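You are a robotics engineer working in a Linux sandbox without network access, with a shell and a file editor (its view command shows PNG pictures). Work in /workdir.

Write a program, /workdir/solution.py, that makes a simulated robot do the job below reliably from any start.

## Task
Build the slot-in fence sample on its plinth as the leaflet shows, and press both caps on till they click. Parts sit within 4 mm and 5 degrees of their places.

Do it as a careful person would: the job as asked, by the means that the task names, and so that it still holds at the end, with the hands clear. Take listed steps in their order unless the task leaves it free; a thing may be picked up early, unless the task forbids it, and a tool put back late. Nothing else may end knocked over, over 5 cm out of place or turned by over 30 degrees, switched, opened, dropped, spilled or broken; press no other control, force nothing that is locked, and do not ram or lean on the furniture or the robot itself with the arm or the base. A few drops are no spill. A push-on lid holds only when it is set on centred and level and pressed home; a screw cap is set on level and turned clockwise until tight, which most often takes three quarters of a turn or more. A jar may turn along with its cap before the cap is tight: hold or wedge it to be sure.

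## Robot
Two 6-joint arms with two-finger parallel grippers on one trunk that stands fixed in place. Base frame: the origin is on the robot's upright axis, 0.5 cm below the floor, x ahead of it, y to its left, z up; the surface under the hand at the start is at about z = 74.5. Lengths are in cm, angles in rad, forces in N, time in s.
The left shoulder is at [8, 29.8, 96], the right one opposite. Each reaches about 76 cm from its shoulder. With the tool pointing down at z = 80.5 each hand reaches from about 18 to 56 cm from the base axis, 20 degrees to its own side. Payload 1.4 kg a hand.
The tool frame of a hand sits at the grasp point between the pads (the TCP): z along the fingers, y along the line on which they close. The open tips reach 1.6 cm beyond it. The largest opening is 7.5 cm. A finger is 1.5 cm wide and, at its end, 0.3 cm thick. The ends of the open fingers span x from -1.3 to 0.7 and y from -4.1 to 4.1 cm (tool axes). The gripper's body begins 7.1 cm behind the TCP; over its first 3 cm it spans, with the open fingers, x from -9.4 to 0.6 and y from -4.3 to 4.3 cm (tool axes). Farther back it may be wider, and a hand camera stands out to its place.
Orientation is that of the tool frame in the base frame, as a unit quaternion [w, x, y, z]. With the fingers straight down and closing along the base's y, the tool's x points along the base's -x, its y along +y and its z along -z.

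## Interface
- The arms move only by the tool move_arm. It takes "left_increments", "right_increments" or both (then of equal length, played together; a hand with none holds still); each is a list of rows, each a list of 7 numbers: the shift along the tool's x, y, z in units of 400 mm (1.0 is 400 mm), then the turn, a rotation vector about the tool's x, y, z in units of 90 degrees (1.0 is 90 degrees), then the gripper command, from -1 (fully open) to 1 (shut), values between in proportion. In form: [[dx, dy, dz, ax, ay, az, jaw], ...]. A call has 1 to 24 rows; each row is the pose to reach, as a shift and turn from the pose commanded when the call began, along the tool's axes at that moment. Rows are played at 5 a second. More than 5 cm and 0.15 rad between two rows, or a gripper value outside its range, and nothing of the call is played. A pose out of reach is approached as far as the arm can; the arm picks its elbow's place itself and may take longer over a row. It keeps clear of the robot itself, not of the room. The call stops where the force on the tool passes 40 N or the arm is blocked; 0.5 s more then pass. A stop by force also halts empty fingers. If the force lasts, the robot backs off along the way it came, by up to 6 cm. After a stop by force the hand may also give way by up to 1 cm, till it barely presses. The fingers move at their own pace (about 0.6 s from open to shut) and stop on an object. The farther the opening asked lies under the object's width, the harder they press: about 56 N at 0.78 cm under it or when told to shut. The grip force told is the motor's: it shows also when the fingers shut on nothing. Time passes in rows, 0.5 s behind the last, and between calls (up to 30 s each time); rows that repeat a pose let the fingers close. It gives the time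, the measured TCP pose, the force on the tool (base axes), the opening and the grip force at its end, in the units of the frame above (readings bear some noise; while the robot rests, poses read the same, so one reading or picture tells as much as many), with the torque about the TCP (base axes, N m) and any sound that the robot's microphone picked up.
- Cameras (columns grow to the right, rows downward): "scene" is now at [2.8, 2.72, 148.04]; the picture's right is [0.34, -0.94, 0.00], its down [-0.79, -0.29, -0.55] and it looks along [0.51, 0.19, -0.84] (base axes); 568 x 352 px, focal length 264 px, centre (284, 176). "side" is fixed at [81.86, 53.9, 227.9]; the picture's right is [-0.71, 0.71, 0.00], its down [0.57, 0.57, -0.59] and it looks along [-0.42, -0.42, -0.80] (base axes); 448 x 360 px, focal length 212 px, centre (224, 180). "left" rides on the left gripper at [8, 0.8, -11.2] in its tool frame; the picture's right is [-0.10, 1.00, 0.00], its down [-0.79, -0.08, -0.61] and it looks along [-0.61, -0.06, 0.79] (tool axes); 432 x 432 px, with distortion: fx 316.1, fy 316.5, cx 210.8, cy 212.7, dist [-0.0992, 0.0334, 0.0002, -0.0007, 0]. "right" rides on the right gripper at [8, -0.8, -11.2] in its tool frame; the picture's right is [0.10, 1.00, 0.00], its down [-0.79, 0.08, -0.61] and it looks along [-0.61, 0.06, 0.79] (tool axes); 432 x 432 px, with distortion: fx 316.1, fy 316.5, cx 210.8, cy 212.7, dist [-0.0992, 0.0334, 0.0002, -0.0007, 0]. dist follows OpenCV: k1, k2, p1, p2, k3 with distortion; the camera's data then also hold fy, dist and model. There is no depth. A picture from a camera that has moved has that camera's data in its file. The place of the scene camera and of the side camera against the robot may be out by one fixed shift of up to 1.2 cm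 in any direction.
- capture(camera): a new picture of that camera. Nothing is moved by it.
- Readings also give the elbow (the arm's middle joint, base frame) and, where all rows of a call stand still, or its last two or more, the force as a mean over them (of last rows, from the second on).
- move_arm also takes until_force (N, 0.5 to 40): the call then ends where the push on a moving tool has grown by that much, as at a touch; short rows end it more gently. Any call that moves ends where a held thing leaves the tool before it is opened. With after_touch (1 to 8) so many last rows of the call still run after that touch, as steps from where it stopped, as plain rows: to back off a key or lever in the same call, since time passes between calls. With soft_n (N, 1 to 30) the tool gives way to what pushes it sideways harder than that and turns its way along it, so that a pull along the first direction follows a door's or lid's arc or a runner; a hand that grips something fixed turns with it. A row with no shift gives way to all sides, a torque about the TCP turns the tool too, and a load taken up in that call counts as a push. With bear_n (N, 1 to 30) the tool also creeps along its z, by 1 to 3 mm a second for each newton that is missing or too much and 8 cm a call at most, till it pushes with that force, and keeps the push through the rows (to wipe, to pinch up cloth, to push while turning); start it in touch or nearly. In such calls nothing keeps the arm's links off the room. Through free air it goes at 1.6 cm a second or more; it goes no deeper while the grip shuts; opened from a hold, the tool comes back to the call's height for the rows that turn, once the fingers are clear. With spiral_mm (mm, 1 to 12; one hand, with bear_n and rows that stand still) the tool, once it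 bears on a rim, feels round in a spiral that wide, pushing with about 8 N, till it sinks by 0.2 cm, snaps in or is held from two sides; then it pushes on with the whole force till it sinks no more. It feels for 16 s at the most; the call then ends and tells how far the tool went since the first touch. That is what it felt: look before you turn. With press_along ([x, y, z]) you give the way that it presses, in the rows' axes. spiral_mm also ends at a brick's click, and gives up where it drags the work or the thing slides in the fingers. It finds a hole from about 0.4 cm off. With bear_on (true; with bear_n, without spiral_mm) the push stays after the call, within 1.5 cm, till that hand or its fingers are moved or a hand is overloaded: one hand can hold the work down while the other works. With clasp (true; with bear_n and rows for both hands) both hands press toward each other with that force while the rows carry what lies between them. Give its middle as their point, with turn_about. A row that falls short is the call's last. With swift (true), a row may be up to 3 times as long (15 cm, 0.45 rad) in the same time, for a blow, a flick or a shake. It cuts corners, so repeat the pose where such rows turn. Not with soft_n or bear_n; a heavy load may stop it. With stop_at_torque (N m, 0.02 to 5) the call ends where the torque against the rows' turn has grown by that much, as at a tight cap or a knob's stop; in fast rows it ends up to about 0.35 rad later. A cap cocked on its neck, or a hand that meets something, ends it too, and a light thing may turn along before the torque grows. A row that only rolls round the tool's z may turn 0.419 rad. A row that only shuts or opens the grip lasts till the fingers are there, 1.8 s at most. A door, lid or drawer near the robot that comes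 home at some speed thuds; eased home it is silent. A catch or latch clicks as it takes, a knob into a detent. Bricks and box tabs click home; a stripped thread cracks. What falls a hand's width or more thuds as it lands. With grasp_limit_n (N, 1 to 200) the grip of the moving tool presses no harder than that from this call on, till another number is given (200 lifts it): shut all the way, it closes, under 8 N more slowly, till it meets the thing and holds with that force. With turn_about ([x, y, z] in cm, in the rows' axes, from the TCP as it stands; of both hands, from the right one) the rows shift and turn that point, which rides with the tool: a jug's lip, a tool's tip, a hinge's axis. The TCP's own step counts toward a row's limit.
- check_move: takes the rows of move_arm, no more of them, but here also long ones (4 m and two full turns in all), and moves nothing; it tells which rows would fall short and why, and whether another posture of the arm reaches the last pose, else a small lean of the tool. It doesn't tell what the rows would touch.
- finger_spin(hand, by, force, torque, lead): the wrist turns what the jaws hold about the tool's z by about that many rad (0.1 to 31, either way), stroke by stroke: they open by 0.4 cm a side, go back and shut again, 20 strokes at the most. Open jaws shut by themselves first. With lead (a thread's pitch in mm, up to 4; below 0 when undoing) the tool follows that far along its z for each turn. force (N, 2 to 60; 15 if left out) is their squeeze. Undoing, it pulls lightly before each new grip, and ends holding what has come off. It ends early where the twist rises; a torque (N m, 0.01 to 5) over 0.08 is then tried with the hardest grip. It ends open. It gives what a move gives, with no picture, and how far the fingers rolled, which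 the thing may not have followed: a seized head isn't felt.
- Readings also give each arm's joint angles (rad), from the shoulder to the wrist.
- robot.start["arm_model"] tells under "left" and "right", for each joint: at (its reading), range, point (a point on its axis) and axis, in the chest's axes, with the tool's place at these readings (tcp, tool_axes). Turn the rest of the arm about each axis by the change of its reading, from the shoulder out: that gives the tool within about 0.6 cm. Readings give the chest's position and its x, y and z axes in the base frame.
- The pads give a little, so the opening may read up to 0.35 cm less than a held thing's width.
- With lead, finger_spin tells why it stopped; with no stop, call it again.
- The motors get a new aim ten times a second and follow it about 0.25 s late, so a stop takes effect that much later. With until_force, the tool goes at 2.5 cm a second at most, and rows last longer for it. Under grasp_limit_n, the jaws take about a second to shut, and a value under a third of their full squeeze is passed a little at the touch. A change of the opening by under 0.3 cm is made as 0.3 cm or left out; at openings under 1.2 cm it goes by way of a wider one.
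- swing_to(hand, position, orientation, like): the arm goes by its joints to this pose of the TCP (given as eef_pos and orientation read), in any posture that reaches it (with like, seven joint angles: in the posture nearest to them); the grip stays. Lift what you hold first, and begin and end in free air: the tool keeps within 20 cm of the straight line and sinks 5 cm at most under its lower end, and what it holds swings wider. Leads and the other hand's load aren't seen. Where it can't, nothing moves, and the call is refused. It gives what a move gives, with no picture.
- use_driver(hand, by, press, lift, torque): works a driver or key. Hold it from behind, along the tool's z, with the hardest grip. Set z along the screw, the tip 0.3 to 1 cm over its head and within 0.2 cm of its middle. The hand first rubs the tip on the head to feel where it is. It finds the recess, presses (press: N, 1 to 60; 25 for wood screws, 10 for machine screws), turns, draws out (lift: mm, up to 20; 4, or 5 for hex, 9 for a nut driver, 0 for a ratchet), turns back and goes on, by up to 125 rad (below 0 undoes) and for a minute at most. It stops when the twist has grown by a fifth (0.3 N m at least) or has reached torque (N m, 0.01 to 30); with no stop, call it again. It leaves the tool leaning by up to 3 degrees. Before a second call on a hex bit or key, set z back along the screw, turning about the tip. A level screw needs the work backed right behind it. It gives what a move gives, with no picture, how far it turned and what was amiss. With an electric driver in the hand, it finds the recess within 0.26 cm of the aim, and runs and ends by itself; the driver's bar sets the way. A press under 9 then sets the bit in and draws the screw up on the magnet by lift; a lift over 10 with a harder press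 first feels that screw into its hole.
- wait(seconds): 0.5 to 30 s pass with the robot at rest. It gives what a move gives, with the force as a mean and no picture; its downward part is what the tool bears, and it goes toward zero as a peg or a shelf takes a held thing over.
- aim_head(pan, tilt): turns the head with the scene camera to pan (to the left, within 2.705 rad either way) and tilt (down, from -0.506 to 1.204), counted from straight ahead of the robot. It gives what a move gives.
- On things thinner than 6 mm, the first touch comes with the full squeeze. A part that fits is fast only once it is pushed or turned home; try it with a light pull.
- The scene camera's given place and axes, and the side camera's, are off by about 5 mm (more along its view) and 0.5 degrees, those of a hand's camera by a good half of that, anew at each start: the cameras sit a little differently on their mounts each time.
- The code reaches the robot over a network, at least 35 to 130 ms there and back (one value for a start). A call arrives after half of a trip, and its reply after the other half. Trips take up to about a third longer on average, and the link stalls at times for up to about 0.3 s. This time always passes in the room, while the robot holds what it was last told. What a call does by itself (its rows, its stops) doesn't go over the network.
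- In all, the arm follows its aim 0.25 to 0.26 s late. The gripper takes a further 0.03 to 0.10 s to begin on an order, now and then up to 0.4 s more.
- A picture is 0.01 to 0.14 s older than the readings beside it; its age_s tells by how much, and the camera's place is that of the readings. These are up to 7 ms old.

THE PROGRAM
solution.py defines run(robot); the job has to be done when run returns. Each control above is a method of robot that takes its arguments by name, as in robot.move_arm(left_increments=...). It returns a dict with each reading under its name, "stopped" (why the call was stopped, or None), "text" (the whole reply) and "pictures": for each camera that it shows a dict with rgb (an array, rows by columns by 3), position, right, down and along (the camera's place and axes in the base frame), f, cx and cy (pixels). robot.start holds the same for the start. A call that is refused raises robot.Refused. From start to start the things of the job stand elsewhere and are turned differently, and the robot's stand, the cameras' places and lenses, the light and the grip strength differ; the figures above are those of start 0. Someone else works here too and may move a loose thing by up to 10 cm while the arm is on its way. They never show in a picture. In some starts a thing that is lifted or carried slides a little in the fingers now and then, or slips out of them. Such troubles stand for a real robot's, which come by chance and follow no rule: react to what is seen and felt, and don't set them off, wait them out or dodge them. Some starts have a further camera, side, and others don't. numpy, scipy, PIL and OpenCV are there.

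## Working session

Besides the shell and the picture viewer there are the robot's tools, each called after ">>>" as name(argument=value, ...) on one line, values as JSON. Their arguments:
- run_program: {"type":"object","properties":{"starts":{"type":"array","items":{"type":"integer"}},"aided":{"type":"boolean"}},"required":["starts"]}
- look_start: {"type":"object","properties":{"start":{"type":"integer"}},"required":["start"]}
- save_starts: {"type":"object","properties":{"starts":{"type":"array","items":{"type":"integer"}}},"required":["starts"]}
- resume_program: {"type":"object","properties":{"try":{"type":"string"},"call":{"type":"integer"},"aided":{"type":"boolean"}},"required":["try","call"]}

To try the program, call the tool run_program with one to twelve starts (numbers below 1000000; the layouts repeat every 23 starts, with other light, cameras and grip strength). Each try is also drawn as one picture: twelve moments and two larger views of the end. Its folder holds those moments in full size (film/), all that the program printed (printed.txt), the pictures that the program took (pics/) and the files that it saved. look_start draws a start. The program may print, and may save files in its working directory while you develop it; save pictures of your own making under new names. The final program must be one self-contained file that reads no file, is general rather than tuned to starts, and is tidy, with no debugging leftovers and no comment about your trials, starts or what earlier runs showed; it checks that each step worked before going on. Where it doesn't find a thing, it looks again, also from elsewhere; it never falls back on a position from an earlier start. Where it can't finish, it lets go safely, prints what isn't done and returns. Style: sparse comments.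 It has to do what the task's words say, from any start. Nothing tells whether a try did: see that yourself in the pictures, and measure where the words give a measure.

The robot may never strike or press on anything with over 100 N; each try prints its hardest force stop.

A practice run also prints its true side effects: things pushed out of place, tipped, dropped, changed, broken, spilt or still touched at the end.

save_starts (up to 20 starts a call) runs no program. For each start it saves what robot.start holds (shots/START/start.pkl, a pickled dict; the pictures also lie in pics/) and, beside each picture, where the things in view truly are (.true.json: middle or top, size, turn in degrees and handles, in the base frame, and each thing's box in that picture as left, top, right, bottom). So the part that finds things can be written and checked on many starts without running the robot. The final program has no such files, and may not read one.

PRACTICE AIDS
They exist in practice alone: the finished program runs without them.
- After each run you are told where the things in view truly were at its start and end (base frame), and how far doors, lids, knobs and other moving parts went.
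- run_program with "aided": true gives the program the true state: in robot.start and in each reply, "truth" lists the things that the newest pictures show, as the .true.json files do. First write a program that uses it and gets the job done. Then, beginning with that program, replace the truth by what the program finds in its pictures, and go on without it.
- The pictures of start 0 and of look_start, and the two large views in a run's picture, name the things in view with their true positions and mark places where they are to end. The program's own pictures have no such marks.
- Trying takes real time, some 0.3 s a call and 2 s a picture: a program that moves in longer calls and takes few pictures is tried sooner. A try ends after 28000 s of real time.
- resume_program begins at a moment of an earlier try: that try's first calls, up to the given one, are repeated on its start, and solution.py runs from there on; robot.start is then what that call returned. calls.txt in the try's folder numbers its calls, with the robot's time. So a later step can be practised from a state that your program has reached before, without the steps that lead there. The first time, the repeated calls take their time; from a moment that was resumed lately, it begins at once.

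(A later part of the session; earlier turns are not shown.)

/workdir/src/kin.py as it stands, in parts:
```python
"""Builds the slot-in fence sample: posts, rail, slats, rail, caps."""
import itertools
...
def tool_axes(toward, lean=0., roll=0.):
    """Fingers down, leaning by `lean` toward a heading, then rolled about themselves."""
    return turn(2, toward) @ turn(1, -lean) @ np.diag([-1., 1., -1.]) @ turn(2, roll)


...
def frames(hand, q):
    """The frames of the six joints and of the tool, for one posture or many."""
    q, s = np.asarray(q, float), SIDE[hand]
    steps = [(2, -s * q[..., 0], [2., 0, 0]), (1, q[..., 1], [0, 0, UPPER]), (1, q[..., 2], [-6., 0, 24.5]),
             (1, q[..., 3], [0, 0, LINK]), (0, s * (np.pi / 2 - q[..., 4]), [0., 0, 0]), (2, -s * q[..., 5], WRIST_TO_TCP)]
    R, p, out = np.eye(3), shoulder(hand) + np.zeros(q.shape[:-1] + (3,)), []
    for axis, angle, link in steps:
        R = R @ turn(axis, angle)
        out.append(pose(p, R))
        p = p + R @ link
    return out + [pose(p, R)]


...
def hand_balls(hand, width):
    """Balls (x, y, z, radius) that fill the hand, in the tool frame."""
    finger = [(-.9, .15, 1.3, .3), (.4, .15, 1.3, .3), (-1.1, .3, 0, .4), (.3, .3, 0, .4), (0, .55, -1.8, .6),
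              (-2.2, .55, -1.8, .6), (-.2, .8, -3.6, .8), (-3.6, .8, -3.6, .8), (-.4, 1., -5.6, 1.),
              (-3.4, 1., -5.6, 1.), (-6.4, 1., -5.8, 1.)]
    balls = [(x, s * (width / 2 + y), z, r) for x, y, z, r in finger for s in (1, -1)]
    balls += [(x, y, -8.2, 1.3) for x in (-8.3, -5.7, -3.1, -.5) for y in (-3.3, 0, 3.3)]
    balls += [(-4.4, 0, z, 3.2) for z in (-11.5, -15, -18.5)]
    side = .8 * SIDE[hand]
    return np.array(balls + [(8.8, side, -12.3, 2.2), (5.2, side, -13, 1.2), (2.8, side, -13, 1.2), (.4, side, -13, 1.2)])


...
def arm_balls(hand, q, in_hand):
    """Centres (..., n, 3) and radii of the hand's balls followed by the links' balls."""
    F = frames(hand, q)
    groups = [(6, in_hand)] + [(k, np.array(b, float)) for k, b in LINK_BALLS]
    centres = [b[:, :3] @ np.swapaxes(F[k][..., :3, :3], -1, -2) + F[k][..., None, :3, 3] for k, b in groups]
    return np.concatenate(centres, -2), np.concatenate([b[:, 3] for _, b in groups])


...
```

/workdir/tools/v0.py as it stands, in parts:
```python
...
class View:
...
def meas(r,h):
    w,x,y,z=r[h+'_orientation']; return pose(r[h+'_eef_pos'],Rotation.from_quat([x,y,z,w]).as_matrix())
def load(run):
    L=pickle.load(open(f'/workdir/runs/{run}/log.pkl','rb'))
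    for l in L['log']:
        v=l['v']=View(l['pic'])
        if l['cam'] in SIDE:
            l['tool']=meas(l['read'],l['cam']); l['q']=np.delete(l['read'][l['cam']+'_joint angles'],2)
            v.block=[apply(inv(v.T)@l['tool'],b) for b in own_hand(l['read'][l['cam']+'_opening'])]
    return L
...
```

View /workdir/v/a.png

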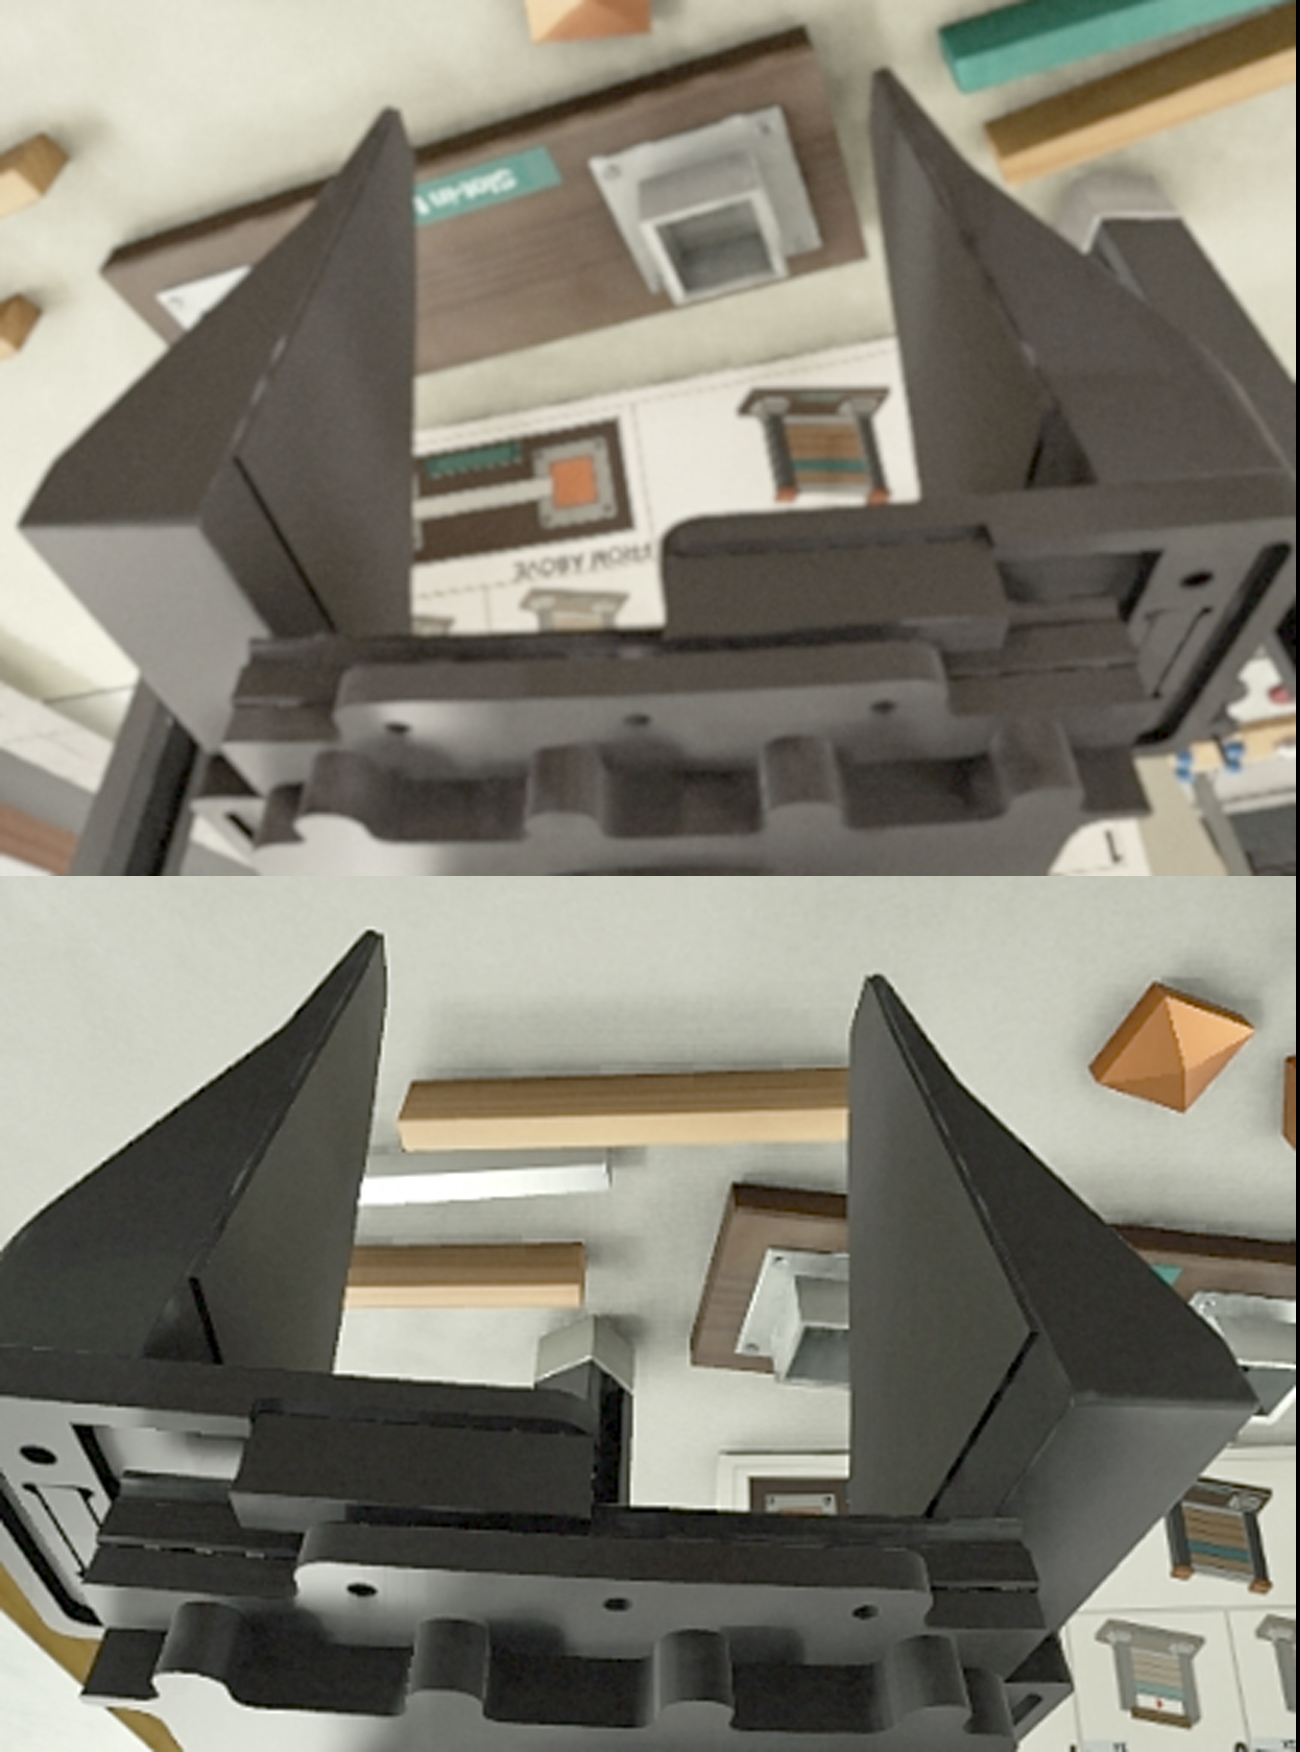

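```bash
cd /workdir; python - <<'E'
import sys; sys.path[:0]=['src','tools']
from v0 import *
s=pickle.load(open(f'shots/2/start.pkl','rb')); p=s['pictures']['left']; v=View(p); M=inv(meas(s,'left'))@v.T
def ray(u):
    u=(np.array(u)+.5)/3-.5+[0,140]; xy=(u-v.c)/v.f; x=xy.copy()
    for _ in range(9): r=x@x; x=xy/(1+v.k[0]*r+v.k[1]*r*r)
    return M[:3,:3]@[*x,1]
def hit(u,ax,val): d=ray(u); return M[:3,3]+d*(val-M[ax,3])/d[ax]
for u in [(402,113),(414,150),(414,300),(411,630),(300,300),(200,520),(236,458),(330,630)]: print('L inner',hit(u,1,-3.75))
for u in [(876,73),(871,112),(892,330),(921,498),(1040,395)]: print('R inner',hit(u,1,3.75))
for u in [(402,113),(383,110),(312,210),(180,340),(55,465),(20,523),(200,520),(876,73),(888,70),(960,180),(1150,305),(1290,450)]: print('outer',hit(u,0,.6))
E
mkdir -p old; cp src/* old/; cat > src/a_geo.py <<'E'
"""Builds the slot-in fence sample: posts, rail, slats, rail, caps."""
import itertools

import cv2
import numpy as np
from scipy.spatial import ConvexHull
from scipy.spatial.transform import Rotation

# ---------------------------------------------------------------- geometry

X, Y, UP = np.eye(3)
QUARTER = np.pi / 2
deg = np.radians
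norm = np.linalg.norm
inv = np.linalg.inv


def unit(v):
    return np.asarray(v, float) / (norm(v, axis=-1, keepdims=True) + 1e-12)


def rot(v):
    return Rotation.from_rotvec(v).as_matrix()


def rotvec(R):
    return Rotation.from_matrix(R).as_rotvec()


def turn(axis, angle):
    R = np.zeros(np.shape(angle) + (3, 3))
    i, j = (axis + 1) % 3, (axis + 2) % 3
    R[..., axis, axis] = 1
    R[..., i, i] = R[..., j, j] = np.cos(angle)
    R[..., j, i] = np.sin(angle)
    R[..., i, j] = -R[..., j, i]
    return R


def wrap(a, period=2 * np.pi):
    return (a + period / 2) % period - period / 2


def pose(p=(0, 0, 0), R=np.eye(3)):
    T = np.zeros(np.broadcast_shapes(np.shape(p)[:-1], np.shape(R)[:-2]) + (4, 4))
    T[..., :3, :3], T[..., :3, 3], T[..., 3, 3] = R, p, 1
    return T


def apply(T, points):
    out = np.atleast_2d(points) @ np.swapaxes(T[..., :3, :3], -1, -2) + T[..., None, :3, 3]
    return out if np.ndim(points) > 1 else out[..., 0, :]


def shifted(T, d):
    return pose(T[..., :3, 3] + d, T[..., :3, :3])


def twist(v):
    return pose(v[..., :3], rot(v[..., 3:]))


def gap(A, B):
    D = inv(A) @ B
    return norm(D[..., :3, 3], axis=-1), np.arccos(np.clip((np.trace(D, 0, -1, -2) - 2) / 2, -1, 1))


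def between(A, B, n):
    k, D = np.linspace(0, 1, n + 1)[1:, None], inv(A) @ B
    return A @ pose(k * D[:3, 3], rot(k * rotvec(D[:3, :3])))


def heading(v):
    return np.arctan2(v[..., 1], v[..., 0])


def tool_axes(toward, lean=0., roll=0.):
    """Fingers down, leaning by `lean` toward a heading, then rolled about themselves."""
    return turn(2, toward) @ turn(1, -lean) @ np.diag([-1., 1., -1.]) @ turn(2, roll)


def grid(*axes):
    return np.array(list(itertools.product(*axes)), float)


def box_distance(points, T, half):
    d = np.abs((points - T[:3, 3]) @ T[:3, :3]) - half
    return norm(np.maximum(d, 0), axis=-1) + np.minimum(d.max(-1), 0)


def faces(corners):
    planes = ConvexHull(corners).equations
    return planes[np.unique(np.round(planes, 5), axis=0, return_index=True)[1]]


def crossed(eye, points, solids, shrink=0.):
    """Which lines from the eye to the points pass through one of the convex solids."""
    out = np.zeros(len(points), bool)
    for planes in solids:
        a = points @ planes[:, :3].T + planes[:, 3] + shrink
        b = eye @ planes[:, :3].T + planes[:, 3] + shrink - a
        t = -a / np.where(b == 0, 1e-12, b)
        out |= np.where(b < 0, t, 0).max(1).clip(0) < np.where(b >= 0, t, 1).min(1).clip(max=1)
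    return out


# ---------------------------------------------------------------- the arms' build

SIDE = {'left': 1, 'right': -1}
OTHER = {'left': 'right', 'right': 'left'}
LIMITS = np.array([[-1.9, 1.9], [-1.535, 2.059], [.035, 3.054], [-1.535, 1.535], [.25, 2.89], [-2.059, 2.059]])
UPPER, FORE, FORE_BEND, LINK = 26.4, np.hypot(24.5, 6.), np.arctan2(6., 24.5), 7.4
WRIST_TO_TCP = np.array([4.4, 0., 16.63])
FULL_OPEN, TIP = 7.5, 1.6
MASSES = [(1, (0, 0, 13), 1.2), (2, (-5, 0, 13), .9), (3, (-4, 0, 5), .45), (4, (0, 0, 0), .4), (6, (-3, 0, -11), .9)]
LINK_BALLS = [(1, np.array([(0, 0, z, 4.2) for z in (8, 14, 20)])),
              (2, np.array([(0, 0, 0, 5.5), (-5, 0, 1, 4.5)] + [(-6, 0, z, 3.6) for z in (6, 11, 16, 20)])),
              (3, np.array([(0, 0, 0, 3.8), (-6.5, 0, LINK, 3.6), (-3, 0, 3.5, 3.)]))]
ROBOT_BOXES = [(pose([5, 0, 86]), np.array([12.3, 42.3, 2.3])), (pose([-3.8, 0, 120]), np.array([3., 3., 32.]))]


def shoulder(hand):
    return np.array([6., 30. * SIDE[hand], 96.])


def frames(hand, q):
    """The frames of the six joints and of the tool, for one posture or many."""
    q, s = np.asarray(q, float), SIDE[hand]
    steps = [(2, -s * q[..., 0], [2., 0, 0]), (1, q[..., 1], [0, 0, UPPER]), (1, q[..., 2], [-6., 0, 24.5]),
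             (1, q[..., 3], [0, 0, LINK]), (0, s * (QUARTER - q[..., 4]), [0., 0, 0]), (2, -s * q[..., 5], WRIST_TO_TCP)]
    R, p, out = np.eye(3), shoulder(hand), []
    for axis, angle, link in steps:
        R = R @ turn(axis, angle)
        out.append(pose(p, R))
        p = p + R @ link
    return out + [pose(p, R)]


def tool_at(hand, q):
    return frames(hand, q)[-1]


def solve(hand, T):
    """Elbow-up joint angles for tool poses, and the room left in rad (below 0: out of reach)."""
    s, R = SIDE[hand], T[..., :3, :3]
    w = T[..., :3, 3] - R @ WRIST_TO_TCP - shoulder(hand)
    toward = heading(w)
    R = turn(2, -toward) @ R
    pitch = np.arctan2(R[..., 0, 2], R[..., 2, 2]) % (2 * np.pi)
    tilt = np.arcsin(np.clip(-R[..., 1, 2], -1, 1))
    R = turn(0, -tilt) @ turn(1, -pitch) @ R
    r, h = np.hypot(w[..., 0], w[..., 1]) - 2. - LINK * np.sin(pitch), w[..., 2] - LINK * np.cos(pitch)
    c = (r * r + h * h - UPPER ** 2 - FORE ** 2) / (2 * UPPER * FORE)
    bend = np.arccos(np.clip(c, -1, 1))
    q2 = np.arctan2(r, h) - np.arctan2(FORE * np.sin(bend), UPPER + FORE * np.cos(bend))
    q3 = bend + FORE_BEND
    q = np.stack([-s * toward, q2, q3, pitch - q2 - q3, QUARTER - s * tilt, -s * heading(R[..., 0])], -1)
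    return q, np.minimum(np.minimum(q - LIMITS[:, 0], LIMITS[:, 1] - q).min(-1), .96 - c)


def weight_torques(hand, q):
    F, s = frames(hand, q), SIDE[hand]
    axes = [sign * T[:3, k] for T, k, sign in zip(F, (2, 1, 1, 1, 0, 2), (-s, 1, 1, 1, -s, -s))]
    return np.array([sum(axes[j] @ np.cross(apply(F[k], c) - F[j][:3, 3], -.0981 * m * UP) for k, c, m in MASSES if k >= j)
                     for j in range(6)])


def hand_balls(hand, width):
    """Balls (x, y, z, radius) that fill the hand, in the tool frame."""
    finger = [(-.8, .15, 1.3, .3), (.3, .15, 1.3, .3), (-1.2, .3, 0, .4), (.3, .3, 0, .4), (0, .5, -1.8, .55),
              (-2.2, .5, -1.8, .55), (-.2, .8, -3.6, .8), (-3.6, .8, -3.6, .8), (-.4, 1., -5.6, 1.),
              (-3.4, 1., -5.6, 1.), (-6.4, 1., -5.8, 1.)]
    balls = [(x, s * (width / 2 + y), z, r) for x, y, z, r in finger for s in (1, -1)]
    balls += [(x, y, -8.2, 1.3) for x in (-8.3, -5.7, -3.1, -.5) for y in (-3.3, 0, 3.3)]
    balls += [(-4.4, 0, z, 3.2) for z in (-11.5, -15, -18.5)]
    side = .8 * SIDE[hand]
    return np.array(balls + [(8.8, side, -12.3, 2.2), (5.2, side, -13, 1.2), (2.8, side, -13, 1.2), (.4, side, -13, 1.2)])


def arm_balls(hand, q, in_hand):
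    """Centres (..., n, 3) and radii of the hand's balls followed by the links' balls."""
    F = frames(hand, q)
    groups = [(6, in_hand)] + LINK_BALLS
    return np.concatenate([apply(F[k], b[:, :3]) for k, b in groups], -2), np.concatenate([b[:, 3] for _, b in groups])


E
```

```text
L inner [ 0.402 -3.75   2.006]
L inner [-0.386 -3.75   2.084]
L inner [-1.95 -3.75  0.02]
L inner [-4.733 -3.75  -4.198]
L inner [ 1.139 -3.75  -3.306]
L inner [ 1.361 -3.75  -6.449]
L inner [ 1.18  -3.75  -5.614]
L inner [-1.935 -3.75  -5.712]
R inner [0.979 3.75  0.996]
R inner [0.197 3.75  1.164]
R inner [-2.249  3.75  -1.129]
R inner [-3.257  3.75  -3.443]
R inner [ 1.651  3.75  -5.874]
outer [ 0.6   -3.633  1.666]
outer [ 0.6   -3.982  1.817]
outer [ 0.6   -4.463 -0.791]
outer [ 0.6   -5.485 -3.275]
outer [ 0.6   -6.243 -5.127]
outer [ 0.6   -6.275 -5.866]
outer [ 0.6   -4.26  -5.904]
outer [0.6   3.905 1.645]
outer [0.6   4.107 1.708]
outer [ 0.6    4.41  -1.288]
outer [ 0.6    5.844 -3.852]
outer [ 0.6    6.329 -5.918]
```

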